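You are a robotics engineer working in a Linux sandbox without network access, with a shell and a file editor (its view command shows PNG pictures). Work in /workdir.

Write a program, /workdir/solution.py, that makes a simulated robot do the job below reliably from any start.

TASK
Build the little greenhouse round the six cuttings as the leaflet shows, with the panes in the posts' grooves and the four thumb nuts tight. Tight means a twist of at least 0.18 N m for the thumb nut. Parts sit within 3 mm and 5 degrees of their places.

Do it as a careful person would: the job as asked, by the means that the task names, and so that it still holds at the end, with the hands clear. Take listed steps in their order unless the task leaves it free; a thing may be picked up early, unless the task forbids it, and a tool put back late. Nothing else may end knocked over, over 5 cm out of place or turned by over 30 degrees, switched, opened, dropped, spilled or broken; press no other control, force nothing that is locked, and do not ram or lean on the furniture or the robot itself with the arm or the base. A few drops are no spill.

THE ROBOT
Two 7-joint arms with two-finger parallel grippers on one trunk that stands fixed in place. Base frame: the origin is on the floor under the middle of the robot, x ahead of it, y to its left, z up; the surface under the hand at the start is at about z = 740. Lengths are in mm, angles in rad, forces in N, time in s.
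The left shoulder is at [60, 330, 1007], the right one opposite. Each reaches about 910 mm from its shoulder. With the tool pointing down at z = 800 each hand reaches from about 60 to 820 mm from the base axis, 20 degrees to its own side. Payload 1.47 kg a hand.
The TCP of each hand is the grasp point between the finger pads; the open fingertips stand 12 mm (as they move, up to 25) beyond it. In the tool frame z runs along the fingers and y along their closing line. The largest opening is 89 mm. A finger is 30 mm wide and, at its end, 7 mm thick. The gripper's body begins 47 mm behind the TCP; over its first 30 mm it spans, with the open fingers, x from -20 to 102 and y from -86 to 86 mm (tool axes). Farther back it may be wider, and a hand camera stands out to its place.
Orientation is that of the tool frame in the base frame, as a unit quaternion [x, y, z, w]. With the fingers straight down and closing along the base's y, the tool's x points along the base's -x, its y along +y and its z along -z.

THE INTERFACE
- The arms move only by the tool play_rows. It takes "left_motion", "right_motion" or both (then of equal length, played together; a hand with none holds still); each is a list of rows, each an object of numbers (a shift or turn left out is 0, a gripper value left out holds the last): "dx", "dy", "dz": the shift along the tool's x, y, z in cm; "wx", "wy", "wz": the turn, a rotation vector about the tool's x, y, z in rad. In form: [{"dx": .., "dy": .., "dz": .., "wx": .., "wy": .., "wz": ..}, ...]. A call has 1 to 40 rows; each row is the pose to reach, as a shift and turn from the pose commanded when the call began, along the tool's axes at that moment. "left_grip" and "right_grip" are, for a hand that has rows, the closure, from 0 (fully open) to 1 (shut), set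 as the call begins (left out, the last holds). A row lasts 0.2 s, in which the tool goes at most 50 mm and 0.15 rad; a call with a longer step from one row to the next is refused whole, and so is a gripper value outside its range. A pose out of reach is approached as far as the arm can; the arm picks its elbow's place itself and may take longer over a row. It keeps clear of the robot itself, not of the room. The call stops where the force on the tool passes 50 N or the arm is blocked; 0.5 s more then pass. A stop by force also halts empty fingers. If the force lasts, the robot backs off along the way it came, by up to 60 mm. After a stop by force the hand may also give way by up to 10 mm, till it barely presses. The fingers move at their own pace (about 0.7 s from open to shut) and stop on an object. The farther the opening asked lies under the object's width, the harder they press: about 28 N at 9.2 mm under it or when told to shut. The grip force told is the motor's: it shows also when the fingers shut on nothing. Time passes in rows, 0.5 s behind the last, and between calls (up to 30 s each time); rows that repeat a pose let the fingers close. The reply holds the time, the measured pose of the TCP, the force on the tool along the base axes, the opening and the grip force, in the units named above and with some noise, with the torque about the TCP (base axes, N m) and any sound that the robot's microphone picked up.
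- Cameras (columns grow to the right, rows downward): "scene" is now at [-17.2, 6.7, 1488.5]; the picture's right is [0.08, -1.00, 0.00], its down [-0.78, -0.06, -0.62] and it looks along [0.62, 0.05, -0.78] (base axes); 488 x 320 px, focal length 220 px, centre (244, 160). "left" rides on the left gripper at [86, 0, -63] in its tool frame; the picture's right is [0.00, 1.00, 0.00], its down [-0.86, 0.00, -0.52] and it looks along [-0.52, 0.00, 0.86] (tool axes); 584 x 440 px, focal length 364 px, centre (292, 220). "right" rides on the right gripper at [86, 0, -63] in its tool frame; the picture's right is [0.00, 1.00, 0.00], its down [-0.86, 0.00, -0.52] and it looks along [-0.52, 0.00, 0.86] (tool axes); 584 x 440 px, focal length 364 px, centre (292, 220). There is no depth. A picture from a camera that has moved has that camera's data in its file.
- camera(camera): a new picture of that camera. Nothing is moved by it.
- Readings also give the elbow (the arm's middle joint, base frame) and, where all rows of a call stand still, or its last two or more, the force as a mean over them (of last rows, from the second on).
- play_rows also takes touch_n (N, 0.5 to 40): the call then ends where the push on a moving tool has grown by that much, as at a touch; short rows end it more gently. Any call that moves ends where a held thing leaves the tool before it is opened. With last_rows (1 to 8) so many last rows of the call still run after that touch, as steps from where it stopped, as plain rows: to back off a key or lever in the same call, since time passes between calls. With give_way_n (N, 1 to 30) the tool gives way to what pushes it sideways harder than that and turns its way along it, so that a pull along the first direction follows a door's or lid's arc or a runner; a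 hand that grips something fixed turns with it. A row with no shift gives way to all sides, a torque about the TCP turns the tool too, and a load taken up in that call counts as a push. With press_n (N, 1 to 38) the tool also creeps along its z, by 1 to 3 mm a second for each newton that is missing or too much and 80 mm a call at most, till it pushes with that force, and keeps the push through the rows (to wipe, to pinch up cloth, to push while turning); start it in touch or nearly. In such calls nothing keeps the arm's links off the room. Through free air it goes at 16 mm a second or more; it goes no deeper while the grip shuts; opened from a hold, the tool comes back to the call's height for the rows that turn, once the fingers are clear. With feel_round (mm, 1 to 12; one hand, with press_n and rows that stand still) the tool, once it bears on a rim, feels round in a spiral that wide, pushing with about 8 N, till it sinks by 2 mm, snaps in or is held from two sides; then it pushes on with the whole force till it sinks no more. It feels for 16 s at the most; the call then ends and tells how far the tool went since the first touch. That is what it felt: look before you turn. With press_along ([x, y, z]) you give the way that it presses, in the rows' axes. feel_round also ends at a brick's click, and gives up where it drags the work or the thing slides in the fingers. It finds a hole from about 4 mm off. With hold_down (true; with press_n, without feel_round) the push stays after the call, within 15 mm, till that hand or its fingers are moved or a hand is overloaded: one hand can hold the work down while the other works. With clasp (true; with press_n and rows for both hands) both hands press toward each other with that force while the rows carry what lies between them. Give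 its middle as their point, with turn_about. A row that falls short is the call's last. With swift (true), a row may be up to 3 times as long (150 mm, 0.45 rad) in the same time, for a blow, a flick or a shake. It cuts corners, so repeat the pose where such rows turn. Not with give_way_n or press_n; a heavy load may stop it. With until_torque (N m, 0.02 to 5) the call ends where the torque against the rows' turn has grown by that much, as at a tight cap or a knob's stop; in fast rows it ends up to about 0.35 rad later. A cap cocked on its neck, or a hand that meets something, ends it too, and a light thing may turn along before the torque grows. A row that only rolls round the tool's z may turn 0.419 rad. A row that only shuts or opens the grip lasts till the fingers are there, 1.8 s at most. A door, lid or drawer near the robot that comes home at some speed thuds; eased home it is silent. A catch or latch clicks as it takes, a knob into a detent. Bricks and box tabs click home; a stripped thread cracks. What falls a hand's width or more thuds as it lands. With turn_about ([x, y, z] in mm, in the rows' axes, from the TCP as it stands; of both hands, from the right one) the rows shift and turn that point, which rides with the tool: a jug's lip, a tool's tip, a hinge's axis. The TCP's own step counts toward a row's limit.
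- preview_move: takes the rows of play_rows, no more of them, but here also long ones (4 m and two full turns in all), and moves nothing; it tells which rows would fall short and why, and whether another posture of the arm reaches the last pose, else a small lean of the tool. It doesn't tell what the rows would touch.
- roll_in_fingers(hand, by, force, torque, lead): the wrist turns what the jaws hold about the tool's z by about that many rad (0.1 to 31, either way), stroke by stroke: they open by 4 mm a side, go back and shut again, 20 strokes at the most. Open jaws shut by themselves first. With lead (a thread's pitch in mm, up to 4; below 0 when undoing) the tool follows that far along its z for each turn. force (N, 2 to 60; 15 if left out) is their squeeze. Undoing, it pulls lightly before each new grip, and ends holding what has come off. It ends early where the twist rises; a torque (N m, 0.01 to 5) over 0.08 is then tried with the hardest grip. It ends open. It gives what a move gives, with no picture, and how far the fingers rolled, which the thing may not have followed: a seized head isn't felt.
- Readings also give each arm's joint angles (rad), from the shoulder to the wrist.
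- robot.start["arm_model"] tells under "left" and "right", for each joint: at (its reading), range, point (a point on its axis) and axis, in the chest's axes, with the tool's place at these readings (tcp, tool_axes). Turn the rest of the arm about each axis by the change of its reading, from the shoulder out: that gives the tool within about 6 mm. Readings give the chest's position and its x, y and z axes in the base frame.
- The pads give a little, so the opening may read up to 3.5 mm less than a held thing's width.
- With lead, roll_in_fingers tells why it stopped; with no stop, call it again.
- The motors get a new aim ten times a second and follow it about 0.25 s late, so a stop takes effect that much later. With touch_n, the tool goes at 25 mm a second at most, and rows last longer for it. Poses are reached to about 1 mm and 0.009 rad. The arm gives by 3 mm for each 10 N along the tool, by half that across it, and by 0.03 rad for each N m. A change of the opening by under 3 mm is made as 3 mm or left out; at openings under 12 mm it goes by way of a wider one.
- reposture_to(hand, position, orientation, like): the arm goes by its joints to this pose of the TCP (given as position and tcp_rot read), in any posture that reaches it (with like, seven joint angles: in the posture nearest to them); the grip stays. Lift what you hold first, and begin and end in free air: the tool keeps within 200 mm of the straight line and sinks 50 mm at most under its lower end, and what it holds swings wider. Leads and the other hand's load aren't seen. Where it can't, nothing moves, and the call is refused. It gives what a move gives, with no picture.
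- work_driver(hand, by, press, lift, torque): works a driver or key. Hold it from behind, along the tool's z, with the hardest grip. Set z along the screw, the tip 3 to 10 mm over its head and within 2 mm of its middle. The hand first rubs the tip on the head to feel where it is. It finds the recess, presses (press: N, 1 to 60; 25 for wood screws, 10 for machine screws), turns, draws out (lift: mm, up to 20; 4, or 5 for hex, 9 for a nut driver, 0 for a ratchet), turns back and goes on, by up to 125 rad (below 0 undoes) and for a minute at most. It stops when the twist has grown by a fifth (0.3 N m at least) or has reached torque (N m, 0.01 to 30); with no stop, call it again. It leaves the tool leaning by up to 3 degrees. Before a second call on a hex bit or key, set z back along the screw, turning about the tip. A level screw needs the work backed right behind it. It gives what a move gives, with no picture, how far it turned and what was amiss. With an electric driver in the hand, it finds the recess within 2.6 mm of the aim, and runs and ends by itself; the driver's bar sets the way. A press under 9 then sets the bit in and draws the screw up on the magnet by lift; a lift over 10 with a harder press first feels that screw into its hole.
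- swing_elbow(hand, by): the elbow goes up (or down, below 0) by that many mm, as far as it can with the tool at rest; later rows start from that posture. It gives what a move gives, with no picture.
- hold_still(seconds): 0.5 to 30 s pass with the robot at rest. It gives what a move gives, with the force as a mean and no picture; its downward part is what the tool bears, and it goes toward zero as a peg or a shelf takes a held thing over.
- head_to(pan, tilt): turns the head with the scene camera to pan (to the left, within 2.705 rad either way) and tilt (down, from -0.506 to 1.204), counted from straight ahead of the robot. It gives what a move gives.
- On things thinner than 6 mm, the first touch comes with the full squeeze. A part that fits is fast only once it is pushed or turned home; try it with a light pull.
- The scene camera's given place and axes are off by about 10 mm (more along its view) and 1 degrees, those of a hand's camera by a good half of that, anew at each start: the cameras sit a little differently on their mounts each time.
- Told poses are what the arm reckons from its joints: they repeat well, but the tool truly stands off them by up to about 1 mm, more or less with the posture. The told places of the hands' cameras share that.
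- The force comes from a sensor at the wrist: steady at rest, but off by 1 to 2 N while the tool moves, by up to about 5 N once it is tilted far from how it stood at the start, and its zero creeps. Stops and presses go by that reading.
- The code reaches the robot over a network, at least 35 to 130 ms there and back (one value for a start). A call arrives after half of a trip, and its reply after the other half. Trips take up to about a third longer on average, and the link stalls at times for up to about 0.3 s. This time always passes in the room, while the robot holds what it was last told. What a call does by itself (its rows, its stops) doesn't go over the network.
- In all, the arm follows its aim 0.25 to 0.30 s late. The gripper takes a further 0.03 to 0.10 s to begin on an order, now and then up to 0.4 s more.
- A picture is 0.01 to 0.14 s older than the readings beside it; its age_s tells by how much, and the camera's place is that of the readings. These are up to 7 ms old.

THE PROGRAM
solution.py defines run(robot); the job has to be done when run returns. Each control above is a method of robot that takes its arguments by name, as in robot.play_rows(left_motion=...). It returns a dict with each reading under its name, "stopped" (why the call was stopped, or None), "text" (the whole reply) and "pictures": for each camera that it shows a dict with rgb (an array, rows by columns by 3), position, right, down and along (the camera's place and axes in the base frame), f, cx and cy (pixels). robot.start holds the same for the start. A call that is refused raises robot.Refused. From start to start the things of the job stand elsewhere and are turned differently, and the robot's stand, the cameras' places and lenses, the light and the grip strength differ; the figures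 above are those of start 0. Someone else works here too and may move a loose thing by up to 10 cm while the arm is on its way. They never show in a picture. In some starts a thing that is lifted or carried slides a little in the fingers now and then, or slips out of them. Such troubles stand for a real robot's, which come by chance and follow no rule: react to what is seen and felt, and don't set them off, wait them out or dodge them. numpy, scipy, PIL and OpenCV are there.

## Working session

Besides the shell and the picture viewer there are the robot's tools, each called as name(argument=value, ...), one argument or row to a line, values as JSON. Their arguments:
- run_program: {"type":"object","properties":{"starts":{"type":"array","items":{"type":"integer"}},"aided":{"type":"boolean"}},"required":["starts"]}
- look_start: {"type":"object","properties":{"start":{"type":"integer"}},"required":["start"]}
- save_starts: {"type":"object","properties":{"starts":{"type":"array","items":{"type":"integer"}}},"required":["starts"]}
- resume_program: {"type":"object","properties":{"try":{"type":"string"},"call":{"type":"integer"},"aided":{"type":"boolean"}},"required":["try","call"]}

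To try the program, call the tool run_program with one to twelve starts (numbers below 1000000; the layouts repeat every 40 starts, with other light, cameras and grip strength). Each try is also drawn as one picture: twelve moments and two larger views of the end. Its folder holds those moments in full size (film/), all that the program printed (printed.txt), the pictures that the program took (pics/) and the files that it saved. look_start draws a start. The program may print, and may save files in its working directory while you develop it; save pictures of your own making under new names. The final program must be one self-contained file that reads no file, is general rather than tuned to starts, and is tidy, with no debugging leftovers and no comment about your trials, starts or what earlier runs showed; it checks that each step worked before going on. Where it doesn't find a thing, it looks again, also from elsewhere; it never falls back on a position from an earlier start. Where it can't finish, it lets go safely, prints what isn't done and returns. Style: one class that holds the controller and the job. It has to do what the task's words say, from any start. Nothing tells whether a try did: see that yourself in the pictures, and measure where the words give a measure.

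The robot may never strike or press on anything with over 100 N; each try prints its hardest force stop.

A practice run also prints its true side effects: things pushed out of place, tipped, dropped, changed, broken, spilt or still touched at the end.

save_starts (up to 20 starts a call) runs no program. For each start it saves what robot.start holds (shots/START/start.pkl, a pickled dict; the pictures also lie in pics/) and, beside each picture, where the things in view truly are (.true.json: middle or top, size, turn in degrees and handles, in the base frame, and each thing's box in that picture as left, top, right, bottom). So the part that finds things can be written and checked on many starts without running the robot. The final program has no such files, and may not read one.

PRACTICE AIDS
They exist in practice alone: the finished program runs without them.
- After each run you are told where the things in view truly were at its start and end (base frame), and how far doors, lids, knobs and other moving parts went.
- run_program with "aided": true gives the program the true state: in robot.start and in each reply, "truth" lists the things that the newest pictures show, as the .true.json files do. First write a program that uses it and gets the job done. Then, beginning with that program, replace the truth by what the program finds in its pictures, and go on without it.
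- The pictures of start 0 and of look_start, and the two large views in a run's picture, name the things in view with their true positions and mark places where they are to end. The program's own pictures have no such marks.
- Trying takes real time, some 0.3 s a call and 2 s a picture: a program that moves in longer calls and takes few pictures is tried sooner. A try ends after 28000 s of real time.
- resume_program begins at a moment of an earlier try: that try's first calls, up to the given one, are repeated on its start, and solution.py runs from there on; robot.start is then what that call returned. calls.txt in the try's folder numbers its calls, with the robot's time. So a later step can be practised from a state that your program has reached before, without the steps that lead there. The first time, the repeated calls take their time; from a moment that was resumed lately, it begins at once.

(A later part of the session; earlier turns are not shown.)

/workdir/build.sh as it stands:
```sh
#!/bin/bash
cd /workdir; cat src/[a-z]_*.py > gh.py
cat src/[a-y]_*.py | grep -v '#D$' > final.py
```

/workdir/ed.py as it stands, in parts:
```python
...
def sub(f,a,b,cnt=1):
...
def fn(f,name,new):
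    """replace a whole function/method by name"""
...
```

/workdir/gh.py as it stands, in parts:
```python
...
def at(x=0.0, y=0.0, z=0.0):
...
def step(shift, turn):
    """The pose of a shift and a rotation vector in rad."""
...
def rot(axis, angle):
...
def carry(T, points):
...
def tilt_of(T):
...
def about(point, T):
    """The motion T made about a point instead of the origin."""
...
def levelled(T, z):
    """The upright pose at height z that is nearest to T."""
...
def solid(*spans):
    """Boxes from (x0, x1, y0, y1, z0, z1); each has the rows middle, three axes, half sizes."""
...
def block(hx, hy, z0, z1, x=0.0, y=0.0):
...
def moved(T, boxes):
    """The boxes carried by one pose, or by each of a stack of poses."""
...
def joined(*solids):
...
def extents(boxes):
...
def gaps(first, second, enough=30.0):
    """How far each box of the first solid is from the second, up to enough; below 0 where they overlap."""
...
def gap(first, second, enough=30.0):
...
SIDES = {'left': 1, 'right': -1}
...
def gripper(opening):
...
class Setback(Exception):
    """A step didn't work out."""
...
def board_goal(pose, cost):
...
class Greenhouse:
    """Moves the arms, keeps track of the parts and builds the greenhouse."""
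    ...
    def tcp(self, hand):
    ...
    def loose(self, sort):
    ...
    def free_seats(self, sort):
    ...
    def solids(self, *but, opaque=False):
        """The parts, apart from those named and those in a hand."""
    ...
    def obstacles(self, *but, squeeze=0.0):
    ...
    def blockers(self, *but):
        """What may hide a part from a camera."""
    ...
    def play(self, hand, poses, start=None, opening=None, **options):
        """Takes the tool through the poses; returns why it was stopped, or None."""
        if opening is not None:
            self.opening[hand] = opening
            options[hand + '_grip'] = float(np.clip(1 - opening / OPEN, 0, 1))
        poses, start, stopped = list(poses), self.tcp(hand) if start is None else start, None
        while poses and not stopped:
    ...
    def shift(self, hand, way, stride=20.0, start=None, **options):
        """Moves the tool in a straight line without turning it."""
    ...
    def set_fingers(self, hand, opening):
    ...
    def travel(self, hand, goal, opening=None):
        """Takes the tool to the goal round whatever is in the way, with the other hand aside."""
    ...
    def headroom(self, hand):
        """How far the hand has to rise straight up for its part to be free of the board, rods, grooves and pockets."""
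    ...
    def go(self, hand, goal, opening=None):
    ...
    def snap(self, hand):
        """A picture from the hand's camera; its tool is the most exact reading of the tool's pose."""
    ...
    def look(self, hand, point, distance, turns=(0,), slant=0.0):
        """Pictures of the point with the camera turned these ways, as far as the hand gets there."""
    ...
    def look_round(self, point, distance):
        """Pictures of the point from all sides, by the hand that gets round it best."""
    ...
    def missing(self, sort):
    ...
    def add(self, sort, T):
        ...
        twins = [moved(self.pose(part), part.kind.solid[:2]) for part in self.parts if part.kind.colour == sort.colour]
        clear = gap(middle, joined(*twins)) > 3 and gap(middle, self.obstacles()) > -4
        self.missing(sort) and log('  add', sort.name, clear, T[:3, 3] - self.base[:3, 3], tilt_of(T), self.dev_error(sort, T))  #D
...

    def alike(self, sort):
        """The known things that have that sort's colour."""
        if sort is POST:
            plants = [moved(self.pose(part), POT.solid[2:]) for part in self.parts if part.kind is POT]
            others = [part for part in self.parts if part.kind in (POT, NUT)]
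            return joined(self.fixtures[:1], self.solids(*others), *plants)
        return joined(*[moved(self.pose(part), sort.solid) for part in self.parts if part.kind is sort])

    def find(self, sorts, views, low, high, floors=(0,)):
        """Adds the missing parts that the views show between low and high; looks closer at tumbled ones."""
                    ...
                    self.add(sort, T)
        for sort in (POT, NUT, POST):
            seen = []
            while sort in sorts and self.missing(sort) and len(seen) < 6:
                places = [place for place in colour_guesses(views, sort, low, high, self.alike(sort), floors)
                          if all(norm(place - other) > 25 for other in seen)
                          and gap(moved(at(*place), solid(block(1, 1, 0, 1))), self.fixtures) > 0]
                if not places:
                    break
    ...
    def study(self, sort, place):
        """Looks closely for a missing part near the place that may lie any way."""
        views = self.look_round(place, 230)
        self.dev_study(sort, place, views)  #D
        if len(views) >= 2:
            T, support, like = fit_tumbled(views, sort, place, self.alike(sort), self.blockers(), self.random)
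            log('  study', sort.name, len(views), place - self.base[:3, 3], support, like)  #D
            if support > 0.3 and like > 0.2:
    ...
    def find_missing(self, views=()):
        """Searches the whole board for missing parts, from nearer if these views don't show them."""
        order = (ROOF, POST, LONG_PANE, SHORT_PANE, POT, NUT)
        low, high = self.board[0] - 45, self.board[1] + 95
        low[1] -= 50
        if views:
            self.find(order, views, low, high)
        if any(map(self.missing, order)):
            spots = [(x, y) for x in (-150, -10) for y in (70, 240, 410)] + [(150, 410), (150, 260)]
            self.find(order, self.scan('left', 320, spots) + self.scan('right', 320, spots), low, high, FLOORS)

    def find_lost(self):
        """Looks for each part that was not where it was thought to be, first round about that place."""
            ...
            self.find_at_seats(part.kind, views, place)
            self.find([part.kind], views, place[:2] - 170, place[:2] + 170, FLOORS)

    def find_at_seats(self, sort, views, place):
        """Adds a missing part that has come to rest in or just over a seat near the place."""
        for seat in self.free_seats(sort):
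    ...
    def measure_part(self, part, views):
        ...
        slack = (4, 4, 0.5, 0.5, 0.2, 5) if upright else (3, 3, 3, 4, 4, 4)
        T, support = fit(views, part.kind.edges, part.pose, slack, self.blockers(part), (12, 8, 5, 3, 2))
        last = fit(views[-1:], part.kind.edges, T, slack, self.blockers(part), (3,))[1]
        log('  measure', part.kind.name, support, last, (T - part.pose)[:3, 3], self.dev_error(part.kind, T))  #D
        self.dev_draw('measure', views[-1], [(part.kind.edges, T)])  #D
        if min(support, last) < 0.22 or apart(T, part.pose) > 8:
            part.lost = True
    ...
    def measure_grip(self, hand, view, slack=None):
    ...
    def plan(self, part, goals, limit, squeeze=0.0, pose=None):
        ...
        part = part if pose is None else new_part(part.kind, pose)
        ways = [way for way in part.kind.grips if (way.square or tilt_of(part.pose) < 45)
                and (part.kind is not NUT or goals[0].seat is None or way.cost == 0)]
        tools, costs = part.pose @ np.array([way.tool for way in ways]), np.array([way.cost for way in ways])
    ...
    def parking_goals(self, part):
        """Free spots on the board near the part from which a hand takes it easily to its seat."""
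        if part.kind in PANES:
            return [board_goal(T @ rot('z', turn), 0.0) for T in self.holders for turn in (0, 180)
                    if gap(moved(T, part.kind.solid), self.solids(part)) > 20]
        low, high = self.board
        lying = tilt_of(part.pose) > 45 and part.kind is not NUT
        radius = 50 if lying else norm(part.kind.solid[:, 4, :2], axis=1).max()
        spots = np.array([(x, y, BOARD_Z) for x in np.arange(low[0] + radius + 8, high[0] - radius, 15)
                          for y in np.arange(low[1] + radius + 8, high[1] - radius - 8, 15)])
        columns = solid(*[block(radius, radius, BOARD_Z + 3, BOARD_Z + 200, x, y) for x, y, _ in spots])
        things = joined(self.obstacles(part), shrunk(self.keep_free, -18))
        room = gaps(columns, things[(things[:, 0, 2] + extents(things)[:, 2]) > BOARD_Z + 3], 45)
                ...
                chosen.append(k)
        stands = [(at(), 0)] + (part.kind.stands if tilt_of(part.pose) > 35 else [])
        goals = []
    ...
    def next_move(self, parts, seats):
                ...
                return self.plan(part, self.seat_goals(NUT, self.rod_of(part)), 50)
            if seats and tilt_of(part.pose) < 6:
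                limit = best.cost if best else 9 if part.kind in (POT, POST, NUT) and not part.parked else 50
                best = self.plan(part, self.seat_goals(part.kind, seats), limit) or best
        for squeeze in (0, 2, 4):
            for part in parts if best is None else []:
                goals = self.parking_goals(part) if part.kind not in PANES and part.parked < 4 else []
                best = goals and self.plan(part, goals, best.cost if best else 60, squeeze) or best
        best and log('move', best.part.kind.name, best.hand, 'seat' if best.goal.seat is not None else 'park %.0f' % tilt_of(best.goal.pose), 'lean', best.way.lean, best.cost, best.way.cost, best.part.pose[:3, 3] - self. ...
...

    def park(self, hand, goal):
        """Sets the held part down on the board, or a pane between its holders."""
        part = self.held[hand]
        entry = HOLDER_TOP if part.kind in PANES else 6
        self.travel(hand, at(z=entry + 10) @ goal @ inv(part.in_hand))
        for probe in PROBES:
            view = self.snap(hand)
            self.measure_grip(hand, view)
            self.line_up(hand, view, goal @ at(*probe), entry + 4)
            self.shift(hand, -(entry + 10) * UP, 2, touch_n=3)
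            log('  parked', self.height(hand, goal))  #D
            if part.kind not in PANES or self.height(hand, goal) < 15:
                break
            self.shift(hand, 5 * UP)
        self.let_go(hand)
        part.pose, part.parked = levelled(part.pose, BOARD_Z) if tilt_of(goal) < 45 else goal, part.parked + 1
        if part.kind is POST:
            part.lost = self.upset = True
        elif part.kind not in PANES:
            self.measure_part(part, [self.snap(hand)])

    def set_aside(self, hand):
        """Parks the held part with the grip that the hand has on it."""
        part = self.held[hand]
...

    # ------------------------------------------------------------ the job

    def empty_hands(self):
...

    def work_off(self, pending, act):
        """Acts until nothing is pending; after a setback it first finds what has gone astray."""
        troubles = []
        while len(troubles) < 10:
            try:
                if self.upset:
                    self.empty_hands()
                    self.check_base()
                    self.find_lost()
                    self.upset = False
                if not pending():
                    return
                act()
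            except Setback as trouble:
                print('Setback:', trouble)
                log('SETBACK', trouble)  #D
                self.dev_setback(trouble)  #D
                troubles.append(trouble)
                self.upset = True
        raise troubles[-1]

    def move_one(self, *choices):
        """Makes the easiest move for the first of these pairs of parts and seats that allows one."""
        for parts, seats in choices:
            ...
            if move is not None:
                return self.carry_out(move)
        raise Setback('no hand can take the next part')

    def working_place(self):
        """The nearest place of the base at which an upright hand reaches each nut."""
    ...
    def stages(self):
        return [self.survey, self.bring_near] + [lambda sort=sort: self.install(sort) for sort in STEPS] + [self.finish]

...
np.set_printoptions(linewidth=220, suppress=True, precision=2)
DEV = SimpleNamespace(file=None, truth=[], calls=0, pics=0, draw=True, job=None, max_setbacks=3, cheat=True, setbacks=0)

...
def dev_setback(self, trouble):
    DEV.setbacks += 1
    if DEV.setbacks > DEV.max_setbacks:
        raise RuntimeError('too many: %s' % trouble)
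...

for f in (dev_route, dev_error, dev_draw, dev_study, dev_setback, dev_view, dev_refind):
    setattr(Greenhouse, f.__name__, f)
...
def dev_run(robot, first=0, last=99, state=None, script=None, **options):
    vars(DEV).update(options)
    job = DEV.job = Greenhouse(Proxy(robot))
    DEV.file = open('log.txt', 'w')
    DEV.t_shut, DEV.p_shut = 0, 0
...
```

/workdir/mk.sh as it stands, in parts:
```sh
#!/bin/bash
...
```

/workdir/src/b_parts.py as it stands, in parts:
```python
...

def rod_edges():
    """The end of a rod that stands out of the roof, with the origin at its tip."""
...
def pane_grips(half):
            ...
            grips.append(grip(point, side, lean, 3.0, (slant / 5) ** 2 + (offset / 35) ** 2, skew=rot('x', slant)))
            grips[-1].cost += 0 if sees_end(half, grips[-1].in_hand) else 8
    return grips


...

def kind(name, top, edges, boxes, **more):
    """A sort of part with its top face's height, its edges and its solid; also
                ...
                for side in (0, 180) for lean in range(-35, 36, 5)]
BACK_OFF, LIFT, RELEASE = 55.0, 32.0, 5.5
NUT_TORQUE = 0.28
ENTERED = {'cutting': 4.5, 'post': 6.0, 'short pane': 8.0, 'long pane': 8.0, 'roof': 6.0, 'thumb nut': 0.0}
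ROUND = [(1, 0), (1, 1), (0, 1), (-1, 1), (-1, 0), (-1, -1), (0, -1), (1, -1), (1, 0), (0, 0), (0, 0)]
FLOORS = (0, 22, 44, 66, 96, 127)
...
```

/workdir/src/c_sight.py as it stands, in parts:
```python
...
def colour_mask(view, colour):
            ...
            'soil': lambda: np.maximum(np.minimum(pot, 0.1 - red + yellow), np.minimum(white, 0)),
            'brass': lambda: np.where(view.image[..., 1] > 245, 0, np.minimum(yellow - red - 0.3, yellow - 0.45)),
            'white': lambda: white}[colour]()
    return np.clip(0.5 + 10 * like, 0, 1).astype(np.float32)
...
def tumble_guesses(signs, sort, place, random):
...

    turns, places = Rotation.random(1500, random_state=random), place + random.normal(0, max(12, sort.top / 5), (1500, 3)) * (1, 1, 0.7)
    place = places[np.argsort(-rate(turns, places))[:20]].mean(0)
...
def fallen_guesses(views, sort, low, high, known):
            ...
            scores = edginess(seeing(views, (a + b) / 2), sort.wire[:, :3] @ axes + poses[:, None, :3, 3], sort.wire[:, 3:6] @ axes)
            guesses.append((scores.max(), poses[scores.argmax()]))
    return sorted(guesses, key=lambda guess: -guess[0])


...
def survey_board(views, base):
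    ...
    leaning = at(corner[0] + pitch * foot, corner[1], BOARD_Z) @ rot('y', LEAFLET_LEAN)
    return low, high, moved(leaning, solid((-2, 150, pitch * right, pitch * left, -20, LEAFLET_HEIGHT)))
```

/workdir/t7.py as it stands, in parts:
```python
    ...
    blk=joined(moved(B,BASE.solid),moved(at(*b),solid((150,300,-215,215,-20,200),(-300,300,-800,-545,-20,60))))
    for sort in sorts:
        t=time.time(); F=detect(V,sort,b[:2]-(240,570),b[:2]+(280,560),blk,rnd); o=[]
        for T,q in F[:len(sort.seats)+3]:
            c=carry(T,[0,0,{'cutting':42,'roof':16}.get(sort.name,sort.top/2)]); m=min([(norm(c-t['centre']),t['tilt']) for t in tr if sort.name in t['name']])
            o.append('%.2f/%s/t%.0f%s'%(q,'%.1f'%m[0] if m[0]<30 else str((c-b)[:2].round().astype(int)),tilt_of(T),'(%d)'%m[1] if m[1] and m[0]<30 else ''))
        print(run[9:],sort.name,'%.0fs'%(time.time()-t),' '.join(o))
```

View /workdir/v/a.png

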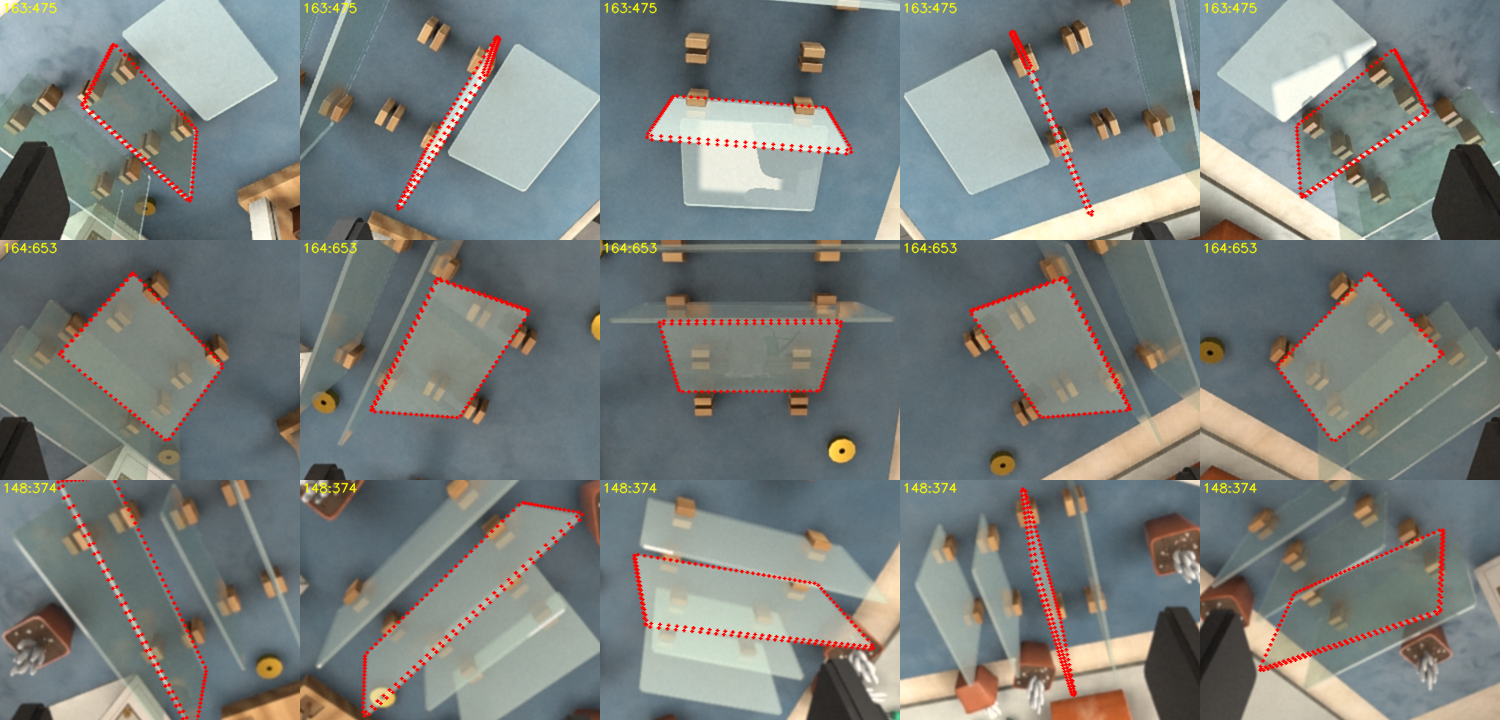

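```bash
cd /workdir && python3 - <<'EOF'
from ed import *
# ---- parts
sub(B,'''            grips[-1].cost += 0 if sees_end(half, grips[-1].in_hand) else 8
    return grips
''','''    rims = ([at(x, 0, 94) for x in np.linspace(16 - half, half - 16, 7)]
            + [at(end * half, 0, z) @ rot('y', 90 * end) for end in (1, -1) for z in (25, 50, 75)])
    for rim, side, lean, slant in itertools.product(rims, (0, 180), range(-45, 46, 15), range(-45, 46, 15)):
        way = grip((0, 0, 0), side, lean, 3.0, 10 + (slant / 15) ** 2, 13 - abs(slant) / 7.5, skew=rot('x', slant))
        way.tool, way.in_hand = rim @ way.tool, way.in_hand @ inv(rim)
        grips.append(way)
    for way in grips:
        way.cost += 0 if sees_end(half, way.in_hand) else 8
    return grips
''')
sub(B,'''def kind(name''','''def righted(sort, T):
    """Of the two poses of a part that is alike at both ends, the one with its top up or toward the robot."""
    flipped = T @ about(sort.top / 2 * UP, rot('x', 180))
    return flipped if sort is not ROOF and 3 * T[2, 2] - T[0, 2] < 0 else T


def middle_of(sort, T):
    return carry(T, sort.top / 2 * UP)


def laid_flat(sort, T):
    """The pose in which a pane that slopes a little lies flat on the board."""
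    middle, turn = middle_of(sort, T), Rotation.align_vectors([UP], [T[:3, 1] * np.sign(T[2, 1])])[0].as_rotvec()
    return at(z=BOARD_Z + 1.5 - middle[2]) @ about(middle, step((0, 0, 0), turn)) @ T


def kind(name''')
sub(B,'''def rod_edges():''','''def brink_edges():
    """The board's front side, with the origin on its upper edge."""
    return np.vstack([edge((0, -430, z), (0, 430, z), face, (-1, 0, 0), spacing=8) for z, face in ((0, UP), (TABLE_Z - BOARD_Z, -UP))])


def rod_edges():''')
sub(B,"BACK_OFF, LIFT, RELEASE = 55.0, 32.0, 5.5","BACK_OFF, LIFT, RELEASE, OVERHANG = 55.0, 32.0, 5.5, 39.0")
# ---- sight
sub(C,'''            guesses.append((scores.max(), poses[scores.argmax()]))
    return sorted(guesses, key=lambda guess: -guess[0])
''','''            free = (k for k in np.argsort(-scores)[:40] if gap(moved(poses[k], sort.solid), known) > -6)
            guesses += [(scores[k], poses[k]) for k in itertools.islice(free, 1) if scores[k] > 0.25]
    return sorted(guesses, key=lambda guess: -guess[0])


def fit_fallen(views, sort, place, known, blockers):
    """The pose of a straight-edged part near the place that may lie any way, and how well it shows."""
    fits = [(at(*place), 0, 0)]
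    for score, T in fallen_guesses(views, sort, place[:2] - 130, place[:2] + 130, known)[:5]:
        for turn in range(0, 360, 90 if sort is POST else 360):
            pose, support = fit(views, sort.fallen, righted(sort, T) @ rot('z', turn), (4, 4, 4, 5, 5, 5), blockers)
            fits += [(pose, support, score)] * bool(gap(moved(pose, sort.solid), known) > -3.5)
    return max(fits, key=lambda found: found[1] + found[2])
''')
sub(C,'''            'brass': lambda: np.where(view.image[..., 1] > 245, 0, np.minimum(yellow - red - 0.3, yellow - 0.45)),
            'white': lambda: white}[colour]()''','''            'brass': lambda: np.where(view.image[..., 1] > 245, 0, np.minimum(yellow - red - 0.3, yellow - 0.45))}[colour]()''')
sub(C,"random.normal(0, max(12, sort.top / 5), (1500, 3))","random.normal(0, 12, (1500, 3))")
sub(C,'''    return low, high, moved(leaning''','''    low[0] = fit(views, brink_edges(), at(low[0], base[1, 3], BOARD_Z), (4, 0.01, 0.3, 0.01, 0.01, 0.3), solid())[0][0, 3]
    return low, high, moved(leaning''')
# ---- job
fn(J,'alike','''
    def alike(self, sort):
        """The known things that could be taken for that sort: those of its colour, or else all with straight edges."""
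        if sort.colour:
            return joined(*[moved(self.pose(part), sort.solid) for part in self.parts if part.kind is sort])
        bodies = [moved(self.pose(part), part.kind.solid[:2]) for part in self.parts]
        return joined(self.fixtures[:1], moved(self.base, BASE.solid[:1]), *bodies)
''')
sub(J,'''        for sort in (POT, NUT, POST):
            seen = []
            while sort in sorts and self.missing(sort) and len(seen) < 6:
                places = [place for place in colour_guesses(views, sort, low, high, self.alike(sort), floors)
                          if all(norm(place - other) > 25 for other in seen)
                          and gap(moved(at(*place), solid(block(1, 1, 0, 1))), self.fixtures) > 0]
''','''        for sort in sorts:
            seen = []
            while self.missing(sort) and len(seen) < (6 if sort.colour else 3):
                places = (colour_guesses(views, sort, low, high, self.alike(sort), floors) if sort.colour else
                          [middle_of(sort, T) for _, T in fallen_guesses(views, sort, low, high, self.alike(sort))])
                places = [place for place in places if all(norm(place - other) > 25 for other in seen)
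                          and gap(moved(at(*place), solid(block(1, 1, 0, 1))), self.fixtures) > -4]
''')
sub(J,'''        views = self.look_round(place, 230)
''','''        views = self.look_round(place, 300 if sort in (*PANES, ROOF) else 230)
''')
sub(J,'''            T, support, like = fit_tumbled(views, sort, place, self.alike(sort), self.blockers(), self.random)
''','''            known, blockers = self.alike(sort), self.blockers()
            T, support, like = (fit_tumbled(views, sort, place, known, blockers, self.random) if sort.colour else
                                fit_fallen(views, sort, place, known, blockers))
''')
sub(J,'''            self.find([part.kind], views, place[:2] - 170, place[:2] + 170, FLOORS)
''','''            self.find([part.kind], views, place[:2] - 170, place[:2] + 170, FLOORS)
            if self.missing(part.kind):
                self.find_missing()
''')
sub(J,"and gap(middle, self.obstacles()) > -4","and gap(middle, self.obstacles()) > -4")
sub(J,'''        T, support = fit(views, part.kind.edges, part.pose, slack, self.blockers(part), (12, 8, 5, 3, 2))
        last = fit(views[-1:], part.kind.edges, T, slack, self.blockers(part), (3,))[1]
''','''        edges = part.kind.edges if upright else part.kind.fallen
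        T, support = fit(views, edges, part.pose, slack, self.blockers(part), (12, 8, 5, 3, 2))
        last = fit(views[-1:], edges, T, slack, self.blockers(part), (3,))[1]
''')
sub(J,"[(part.kind.edges, T)])  #D\n        if min(support","[(edges, T)])  #D\n        if min(support")
sub(J,'''        if opening is not None:
            self.opening[hand] = opening
        rise = self.headroom(hand)
''','''        if opening is not None and opening > self.opening[hand] and gap(moved(self.tcp(hand), gripper(opening)), self.obstacles()) < 2:
            self.go(hand, goal)
            return self.set_fingers(hand, opening)
        if opening is not None:
            self.opening[hand] = opening
        rise = self.headroom(hand)
''')
sub(J,'''        ways = [way for way in part.kind.grips if (way.square or tilt_of(part.pose) < 45)
''','''        ways = [way for way in part.kind.grips if (way.square or part.kind in PANES or tilt_of(part.pose) < 45)
''')
sub(J,'''        if part.kind in PANES:
            return [board_goal(T @ rot('z', turn), 0.0) for T in self.holders for turn in (0, 180)
                    if gap(moved(T, part.kind.solid), self.solids(part)) > 20]
        low, high = self.board
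        lying = tilt_of(part.pose) > 45 and part.kind is not NUT
        radius = 50 if lying else norm(part.kind.solid[:, 4, :2], axis=1).max()
        spots = np.array([(x, y, BOARD_Z) for x in np.arange(low[0] + radius + 8, high[0] - radius, 15)
                          for y in np.arange(low[1] + radius + 8, high[1] - radius - 8, 15)])
        columns = solid(*[block(radius, radius, BOARD_Z + 3, BOARD_Z + 200, x, y) for x, y, _ in spots])
''','''        low, high = self.board
        lying = tilt_of(part.pose) > 45 and part.kind in (POT, POST)
        radius = 50 if lying else norm(part.kind.solid[:, 4, :2], axis=1).max()
        hx, hy = (55, radius) if part.kind in PANES else (radius, radius)
        spots = np.array([(x, y, BOARD_Z) for x in np.arange(low[0] + hx + 8, high[0] - hx, 15)
                          for y in np.arange(low[1] + hy + 8, high[1] - hy - 8, 15)])
        columns = solid(*[block(hx, hy, BOARD_Z + 3, BOARD_Z + 200, x, y) for x, y, _ in spots])
''')
sub(J,'''        stands = [(at(), 0)] +''','''        if part.kind in PANES:
            return ([board_goal(T @ rot('z', turn), 0.0) for T in self.holders for turn in (0, 180)
                     if gap(moved(T, part.kind.solid), self.solids(part)) > 20]
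                    + [board_goal(at(*spots[k]) @ rot('z', turn) @ at(y=np.sign(tilt) * 47) @ rot('x', tilt), costs[k] + 15)
                       for k in chosen for turn in (90, -90) for tilt in (25, -25, 50, -50)])
        stands = [(at(), 0)] +''')
sub(J,"            if seats and tilt_of(part.pose) < 6:","            if seats and (tilt_of(part.pose) < 6 or part.kind in (*PANES, ROOF)):")
sub(J,'''        for squeeze in (0, 2, 4):
            for part in parts if best is None else []:
                goals = self.parking_goals(part) if part.kind not in PANES and part.parked < 4 else []
''','''        for squeeze in (0, 2, 4):
            for part in parts if best is None and not (squeeze and parts[0].kind in PANES) else []:
                goals = self.parking_goals(part) if part.parked < 4 else []
''')
fn(J,'park','''
    def park(self, hand, goal):
        """Sets the held part down on the board, or a pane between its holders."""
        part = self.held[hand]
        slot = part.kind in PANES and tilt_of(goal) < 5
        entry = HOLDER_TOP if slot else 6
        self.travel(hand, at(z=entry + 10) @ goal @ inv(part.in_hand))
        for probe in PROBES:
            view = self.snap(hand)
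            self.measure_grip(hand, view)
            self.line_up(hand, view, goal @ at(*probe), entry + 4)
            self.shift(hand, -(entry + 10) * UP, 2, touch_n=3)
            log('  parked', self.height(hand, goal))  #D
            if not slot or self.height(hand, goal) < 15:
                break
            self.shift(hand, 5 * UP)
        self.let_go(hand)
        part.pose, part.parked = levelled(part.pose, BOARD_Z) if tilt_of(goal) < 45 else goal, part.parked + 1
        if part.kind is POST or part.kind in PANES and not slot:
            part.lost = self.upset = True
        elif not slot:
            self.measure_part(part, [self.snap(hand)])
''')
sub(J,'''    # ------------------------------------------------------------ the job
''','''    # ------------------------------------------------------------ a pane that lies flat

    def way_to_brink(self, part):
        """Two straight shifts that bring the pane to where it juts out over the table's edge, and the room that they need."""
        sort, (low, high) = part.kind, self.board
        flat, middle = laid_flat(sort, part.pose), middle_of(sort, part.pose) * (1, 1, 0)
        things, brink = self.obstacles(part, *self.loose(NUT)), low[0] + sort.top / 2 - OVERHANG
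        things = things[things[:, 0, 2] + extents(things)[:, 2] > BOARD_Z + 1]
        goals = self.seat_goals(sort, self.free_seats(sort)) + self.parking_goals(part)

        def swept(T, way):
            return moved([at(*shift) @ T for shift in np.linspace((0, 0, 0), way, 2 + int(norm(way) / 8))], sort.solid)

        def clear(T, way):
            room = gaps(swept(T, way), things, 5)
            return (room >= np.minimum(room[0] - 1 + 0.5 * np.arange(len(room)), 4)).all()

        firsts = [np.array([x, y, 0.0]) for x, y in itertools.product(range(-180, 181, 30), repeat=2)
                  if x == y == 0 or middle[0] + x > brink + 20 and low[1] + 50 < middle[1] + y < high[1] - 50]
        firsts = [first for first in firsts if clear(part.pose, first)]
        ends = [np.array([brink - middle[0], y, 0.0]) for y in range(-400, 401, 25) if low[1] + 50 < middle[1] + y < high[1] - 50]
        for end in sorted(ends, key=norm):
            ways = sorted(firsts, key=lambda first: norm(first) + norm(end - first) + 30 * first.any())
            for first in [first for first in ways if first.any() or end[0] < -20 or not end[1]]:
                if clear(at(*first) @ flat if first.any() else part.pose, end - first):
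                    if gap(moved(at(*end) @ flat, sort.solid), things) > 3 and self.plan(part, goals, 50, pose=at(*end) @ flat):
                        return first if first.any() else end, joined(swept(part.pose, first), swept(at(*first) @ flat, end - first))
                    break
        return None, None

    def press_for(self, part, way):
        """A hand and a pose in which its shut fingers can press on the pane and go that way with it, or None."""
        things, options = self.obstacles(part), []
        for x, z in itertools.product((0, 25, -25, 45, -45), (0, 18, -18, 33, -33)):
            point = carry(part.pose, (x, 0, part.kind.top / 2 + z)) + 5 * UP
            for side, lean in itertools.product(range(0, 360, 30), (0, 12, 24)) if point[0] + way[0] > self.board[0][0] + 22 else []:
                T = grip(point, side, lean, 0, depth=-15 * np.sin(np.radians(lean))).tool
                path = np.array([at(*(k * way + height * UP)) @ T for k, height in ((0, 40), (0, 0), (1, 0), (1, 40))])
                options += [(self.effort(hand, path).mean() + np.hypot(x, z) / 12, hand, path) for hand in SIDES]
        for cost, hand, path in sorted(options, key=lambda option: option[0]):
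            poses = np.concatenate([np.linspace(A, B, 8) for A, B in zip(path, path[1:])])
            if np.isfinite(cost) and gap(moved(poses, gripper(0)), things) > 3:
                return hand, path[0]
        return None

    def drag(self, part):
        """Draws a pane that lies flat toward the table's edge, where it can be taken by its faces; tells if it could."""
        way, room = self.way_to_brink(part) if abs(part.pose[2, 1]) > 0.75 else (None, None)
        log('drag', way)  #D
        if way is None or norm(way) < 1.5:
            return False
        nuts = [nut for nut in self.loose(NUT) if gap(moved(nut.pose, NUT.solid), room) < 6]
        if nuts:
            before, self.keep_free = self.keep_free, joined(self.keep_free, room)
            move, self.keep_free = self.next_move(nuts, []), before
            return move is not None and not self.carry_out(move)
        for share in (1, 0.6, 0.3):
            leg = share * way * min(1, 150 / norm(way))
            hand, above = self.press_for(part, leg) or (None, None)
            if hand is not None:
                self.travel(hand, above, 0)
                self.shift(hand, -55 * UP, 4, touch_n=3)
                start = self.tcp(hand)
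                poses = [at(*shift) @ start for shift in np.linspace((0, 0, 0), leg, 2 + int(norm(leg) / 7))]
                self.play(hand, [start] * 4 + poses + poses[-1:] * 2, start, press_n=6, press_along=(-start[2, :3]).tolist())
                self.shift(hand, 45 * UP, 8)
                part.pose = at(*leg) @ laid_flat(part.kind, part.pose)
                self.measure_part(part, self.look(hand, middle_of(part.kind, part.pose), 220, (0, 70, -70)))
                return True
        return False

    # ------------------------------------------------------------ the job
''')
sub(J,'''                return self.carry_out(move)
        raise Setback('no hand''','''                return self.carry_out(move)
            if parts and parts[0].kind in PANES and self.drag(parts[0]):
                return None
        raise Setback('no hand''')
fn(J,'install','''
    def install(self, *sorts):
        """Puts all the parts of these sorts in their places."""
        def act():
            if not any(map(self.loose, sorts)):
                self.find_missing()
            parts = [part for sort in sorts for part in self.loose(sort)]
            if not parts:
                raise Setback(f'a {next(filter(self.missing, sorts)).name} was not found')
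            fallen_or_in_front = sorted(parts, key=lambda part: (tilt_of(part.pose) < 6, part.pose[0, 3]))
            groups = [[part] for part in fallen_or_in_front] if sorts == PANES else [parts]
            self.move_one(*[(group, self.free_seats(group[0].kind)) for group in groups])

        if POST in sorts:
            self.work_off(lambda: self.near_base(NUT, 25), lambda: self.move_one((self.near_base(NUT, 25), [])))
        self.work_off(lambda: any(map(self.free_seats, sorts)), act)
''')
sub(J,"[lambda sort=sort: self.install(sort) for sort in STEPS]","[lambda sorts=sorts: self.install(*sorts) for sorts in ((POT,), (POST,), PANES, (ROOF,), (NUT,))]")
EOF
./build.sh; cat > t13.py <<'EOF'
from z import *
for run in ('32:163','32:166','27:121','32:164','27:120','27:122'):
    V=load(run); ws=[view_of(v) for n,v in V.items() if n<62]
    st=pickle.load(open(rundir(run)+'/state0.pkl','rb')); b=st['base']
    ws=[w for w in ws if not np.isscalar(w.rec['balance'])]
    print(run,len(ws),survey_board(ws,b)[0]-b[:2,3])
EOF
python3 t13.py
```

```text
32:163 14 [-204.71 -448.  ]
32:166 15 [-204.37 -444.  ]
27:121 13 [-204.57 -448.  ]
32:164 14 [-204.41 -448.  ]
27:120 14 [-205.5 -448. ]
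27:122 14 [-204.76 -448.  ]
```

```bash
cd /workdir && python3 - <<'EOF'
from ed import *
fn(J,'work_off','''
    def work_off(self, pending, act):
        """Acts until nothing is pending; after a setback it first finds what has gone astray."""
        troubles, seated = 0, 0
        while True:
            try:
                if self.upset:
                    self.empty_hands()
                    self.check_base()
                    self.find_lost()
                    self.upset = False
                if not pending():
                    return
                act()
            except Setback as trouble:
                print('Setback:', trouble)
                log('SETBACK', trouble)  #D
                self.dev_setback(trouble)  #D
                count = sum(part.seat is not None for part in self.parts)
                troubles, seated, self.upset = 1 if count > seated else troubles + 1, max(count, seated), True
                if troubles > PATIENCE:
                    raise
''')
sub(B,"NUT_TORQUE = 0.28\n","NUT_TORQUE = 0.28\nPATIENCE = 10\n")
sub(Z,"cheat=True,","cheat=True, drop=None, drop_at=None, rng=np.random.default_rng(5),")
sub(Z,'''for f in (dev_route,''','''real_take, real_play = Greenhouse.take, Greenhouse.play


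def take(self, hand, part, way):
    DEV.drop_at = None
    real_take(self, hand, part, way)
    plan = (DEV.drop or {}).get(part.kind.name)
    if isinstance(plan, list):
        DEV.drop_at = plan.pop(0) if plan else None
    elif plan and DEV.rng.random() < plan:
        DEV.drop_at = int(DEV.rng.integers(3, 32))


def play(self, hand, poses, start=None, opening=None, **options):
    part, poses = self.held[hand], list(poses)
    if part is None or DEV.drop_at is None or options or opening is not None:
        DEV.drop_at = None if options else DEV.drop_at
        return real_play(self, hand, poses, start, opening, **options)
    if len(poses) < DEV.drop_at:
        DEV.drop_at -= len(poses)
        return real_play(self, hand, poses, start)
    real_play(self, hand, poses[:DEV.drop_at], start)
    DEV.drop_at, self.held[hand], part.pose, part.lost = None, None, self.tcp(hand) @ part.in_hand, True
    real_play(self, hand, [self.tcp(hand)] * 4, opening=part.width + 14)
    log('DROP', part.kind.name, part.pose[:3, 3] - self.base[:3, 3], tilt_of(part.pose))
    raise Setback(f'a {part.kind.name} was dropped')


for f in (take, play, dev_route,''')
sub(Z,"    vars(DEV).update(options)\n","    vars(DEV).update(options)\n    DEV.rng = np.random.default_rng(options.get('seed', int(robot.start['left_position'][0] * 10)))\n")
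sub(Z,"    if DEV.setbacks > DEV.max_setbacks:","    if DEV.setbacks > DEV.max_setbacks or str(trouble).endswith(('was not found', 'next part')) and DEV.setbacks > 0 and getattr(DEV, 'last', 0) == str(trouble):\n        raise RuntimeError('too many: %s' % trouble)\n    DEV.last = str(trouble)\n    if 0:")
EOF
cat >> exp.py <<'EOF'
def e3(job):
    job.board[0][0]=510.3
    for p in job.loose(SHORT_PANE):
        if tilt_of(p.pose)>1 or abs(p.pose[0,3]-700)>3: p.pose=at(533,-291,750); p.lost=True
    print([(p.pose[:3,3],p.lost) for p in job.loose(SHORT_PANE)])
    job.upset=True
EOF
./mk.sh "4,4,state='/workdir/runs/034_start163/end.pkl',script='e3(job)',max_setbacks=4"
```

```text
(no output)
```

resume_program(
  try="034_start163",
  call=488,
  aided=true,
)

```text
start 163: the program ran to its end; ended at 1471 s after 341 calls; force stops 0; side effects: none; picture: runs/035_start163/film.png
truly, at the start (base frame, mm): cocoon cutting middle [546.0, -219.0, 791.0], turned 6.0 degrees; cocoon cutting middle [569.0, -318.0, 791.0], turned -103.0 degrees; cocoon cutting middle [739.0, -399.0, 791.0], turned 53.0 degrees; cocoon cutting middle [678.0, -179.0, 791.0], turned -9.0 degrees; cocoon cutting middle [541.0, -486.0, 763.0], turned 94.0 degrees; cocoon cutting middle [636.0, -288.0, 791.0], turned -83.0 degrees; corner post middle [580.0, 420.0, 799.0], turned 0.0 degrees; corner post middle [580.0, 358.0, 799.0], turned -180.0 degrees; corner post middle [580.0, 296.0, 799.0], turned -90.0 degrees; corner post middle [580.0, 234.0, 799.0], turned 90.0 degrees; long pane middle [835.0, -285.0, 796.0], turned -90.0 degrees; long pane middle [790.0, -285.0, 796.0], turned -90.0 degrees; short pane middle [745.0, -285.0, 796.0], turned -90.0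 degrees; short pane middle [700.0, -285.0, 796.0], turned -90.0 degrees; greenhouse roof middle [733.0, 244.0, 765.0], turned -1.0 degrees; thumb nut middle [503.0, -82.0, 751.0], turned 101.0 degrees
truly, at the end (base frame, mm): cocoon cutting middle [588.0, 16.0, 805.0], turned 0.0 degrees; cocoon cutting middle [650.0, 18.0, 805.0], turned -90.0 degrees; cocoon cutting middle [651.0, -40.0, 805.0], turned 91.0 degrees; cocoon cutting middle [588.0, -41.0, 805.0], turned 90.0 degrees; cocoon cutting middle [649.0, 75.0, 805.0], turned -90.0 degrees; cocoon cutting middle [586.0, 74.0, 805.0], turned 0.0 degrees; corner post middle [545.0, -88.0, 816.0], turned 1.0 degrees; corner post middle [693.0, 120.0, 816.0], turned -178.0 degrees; corner post middle [543.0, 119.0, 816.0], turned -90.0 degrees; corner post middle [695.0, -86.0, 816.0], turned 88.0 degrees; long pane middle [699.0, 28.0, 864.0], turned 91.0 degrees; long pane middle [543.0, 15.0, 818.0], turned 91.0 degrees; short pane middle [617.0, 119.0, 818.0], turned 0.0 degrees; short pane middle [620.0, -87.0, 818.0], turned -179.0 degrees; greenhouse roof middle [733.0, 244.0, 765.0], turned -1.0 degrees; thumb nut middle [536.0, 193.0, 755.0], turned 143.0 degrees
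[(array([ 533., -291.,  750.]), True), (array([ 700.23, -284.54,  748.68]), False)]
Setback: a short pane does not go home
Setback: a short pane is not where it was
Setback: a long pane does not go home
ok
calls 829
```

```bash
cd /workdir && grep -vE "  (off|grip|base|groove|press|end|confirm|touched|unwind) " runs/035*/log.txt | cut -c1-170 | head -70
```

```text
493 812s TRUE [([532.0, -291.0, 750.0], -89.0, 90)]
506 839s  standing short pane 0.34 True
506 839s  add short pane False [79.13 -301.99 -0.91] 0.14 err [-1.3 -1.3 -0.7] yaw 0 tilt 0/2
506 839s  standing short pane 0.25 True
517 862s  study short pane 5 [-86.11 -306.93 1.24] 0.61 0.56
517 862s  add short pane True [-39.68 -305.81 0.93] 90.25 err [-0. 0.1 -0.] yaw -0 tilt 90/90
517 862s move short pane left seat lean 0 24.06 19.00 [-39.68 -305.81 0.93] 90.25 [-0.13 103. 21.76]
522 876s  measure short pane 0.40 0.59 [-0.47 -1.28 1.1] err [-0.5 -0.7 0.3] yaw -1 tilt 91/90
525 880s  measure short pane 0.37 0.45 [0.1 0.87 0.02] err [-0.4 0.2 0.1] yaw -1 tilt 91/90
527 882s  shut 6.50 [-1.28 1.16 0.47] [0.0, 0.4, 4.4]
528 882s  route low 27 harm 132 [24 22 30 79 90 136 137 118 146]
531 893s  route low 6 harm 52 [156 156]
533 896s  route low 16 harm 100 [149 99 56 77 132 149]
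535 901s  route low 22 harm 112 [134 85 37 27 34 84 135 149]
541 914s  enter None 9.07 [0.1, -0.4, -0.7] [0.05, 0.01, 0.01]
561 962s SETBACK a short pane does not go home
561 962s  route low 20 harm 98 [107 116 116 117 88 48 19]
565 972s  parked -6.21
571 980s TRUE [([603.0, -236.0, 750.0], -107.0, 90)]
585 1014s  standing short pane 0.43 True
585 1014s  add short pane False [80.42 -300.35 -0.78] 0.96 err [-0.6 0.3 -0.4] yaw -0 tilt 1/2
585 1014s  standing short pane 0.30 True
585 1014s  add short pane True [126.78 -299.9 1.7] 0.15 err far
585 1014s move short pane right seat lean 0 1.01 0.00 [81.46 -300.03 -0.72] 0.22 [0.08 -103. 21.6]
589 1019s  measure short pane 0.35 0.37 [-0.91 -0.07 0.01] err [0.1 0.6 -0.3] yaw -1 tilt 0/2
592 1023s  measure short pane 0.62 0.58 [-0.18 -0.6 0.21] err [-0.7 -0. -0.1] yaw 0 tilt 1/2
594 1025s  shut 2.90 [-0.44 -0.97 -1.37] [1.9, 0.6, -0.1]
595 1025s  route low 21 harm 59 [36 36 36 16 16 74 149]
598 1033s  route low 6 harm 48 [156 156]
608 1046s  enter None 9.45 [0.4, 0.3, -0.7] [-0.01, 0.03, 0.0]
613 1056s move short pane right seat lean 15 2.23 0.33 [127.42 -300.25 1.89] 0.15 [-0.15 103. 21.79]
617 1061s  measure short pane 0.06 0.09 [-0.64 1.55 -0.01] err far
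617 1061s SETBACK a short pane is not where it was
622 1072s TRUE [([603.0, -236.0, 750.0], -107.0, 90)]
634 1093s  standing short pane 0.41 True
634 1093s  add short pane False [171.03 -279.78 -0.47] 0.19 err far
634 1093s  standing short pane 0.41 True
634 1093s  add short pane False [172.39 -320.23 -0.6] 0.63 err far
634 1093s  standing short pane 0.39 True
634 1093s  add short pane False [216.83 -279.92 -0.64] 0.32 err far
634 1093s  standing short pane 0.38 True
634 1093s  add short pane False [217.03 -319.02 -0.72] 0.39 err far
634 1093s  standing short pane 0.32 True
634 1093s  add short pane False [171.09 -258.31 -0.63] 0.06 err far
634 1093s  standing short pane 0.31 True
634 1093s  add short pane False [216.07 -261.05 -0.71] 0.11 err far
645 1116s  study short pane 5 [-15.8 -251.25 2.06] 0.58 0.62
645 1116s  add short pane True [28.99 -265.35 0.84] 90.28 err [-0.1 0.2 -0.1] yaw -0 tilt 90/90
645 1116s drag [-84.64 0. 0.]
657 1151s  measure short pane 0.80 0.89 [0.87 1.25 -0.45] err [0.2 0.4 -0.2] yaw -0 tilt 90/90
657 1151s move short pane right seat lean 20 16.63 2.31 [-54.78 -264.09 0.75] 90.28 [-0.13 103. 21.7]
662 1163s  measure short pane 0.36 0.46 [5.33 0.66 1.64] err [4.7 -2. 0.8] yaw 4 tilt 91/90
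665 1167s  measure short pane 0.35 0.47 [0.77 0.42 0.25] err [5.8 -0.1 1.] yaw 2 tilt 91/90
667 1170s  shut 3.20 [-4.18 -0.74 2.56] BLOCKED [1.9, 0.5, 1.4]
668 1170s  route low 51 harm 272 [30 62 52 96 139 153 183 159 129 113 76 88 128 146 125 117 147]
672 1184s  route low 12 harm 58 [149 116 136 156]
674 1188s  route low 16 harm 78 [156 156 116 116 136 149]
681 1199s  enter None 9.32 [0.7, 0.2, -0.9] [0.02, 0.02, -0.02]
686 1210s move long pane right seat lean -5 3.46 1.73 [172.96 -298.83 1.73] 0.25 [-75. -0.21 23.61]
690 1216s  measure long pane 0.85 0.84 [-0.15 -0.39 -0.29] err [0.3 1. -0.2] yaw 0 tilt 0/0
693 1219s  measure long pane 0.85 0.87 [-0.14 -0.07 0.03] err [0.2 1. -0.1] yaw 0 tilt 0/0
695 1222s  shut 3.60 [-0.77 -0.47 -0.55] [-2.8, 0.1, 1.0]
696 1222s  route low 36 harm 126 [37 38 36 27 16 36 106 145 147 135 137 148]
700 1234s  route low 6 harm 218 [156 156]
702 1236s  route low 18 harm 247 [149 156 136 136 136 149]
704 1242s  route low 17 harm 165 [149 136 136 136 146 156]
709 1252s  enter None 10.44 [0.4, -0.1, -1.1] [0.06, 0.01, -0.01]
714 1262s move long pane right seat lean -15 17.89 14.00 [217.48 -299.47 0.52] 0.11 [75. 0.27 22.43]
719 1271s  measure long pane 0.58 0.56 [-0.24 2.61 -0.45] err [0.2 4. -0.4] yaw 0 tilt 0/0
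722 1275s  measure long pane 0.54 0.47 [-0.35 0.16 -0.15] err [0. 4.2 -0.5] yaw 0 tilt 0/0
```

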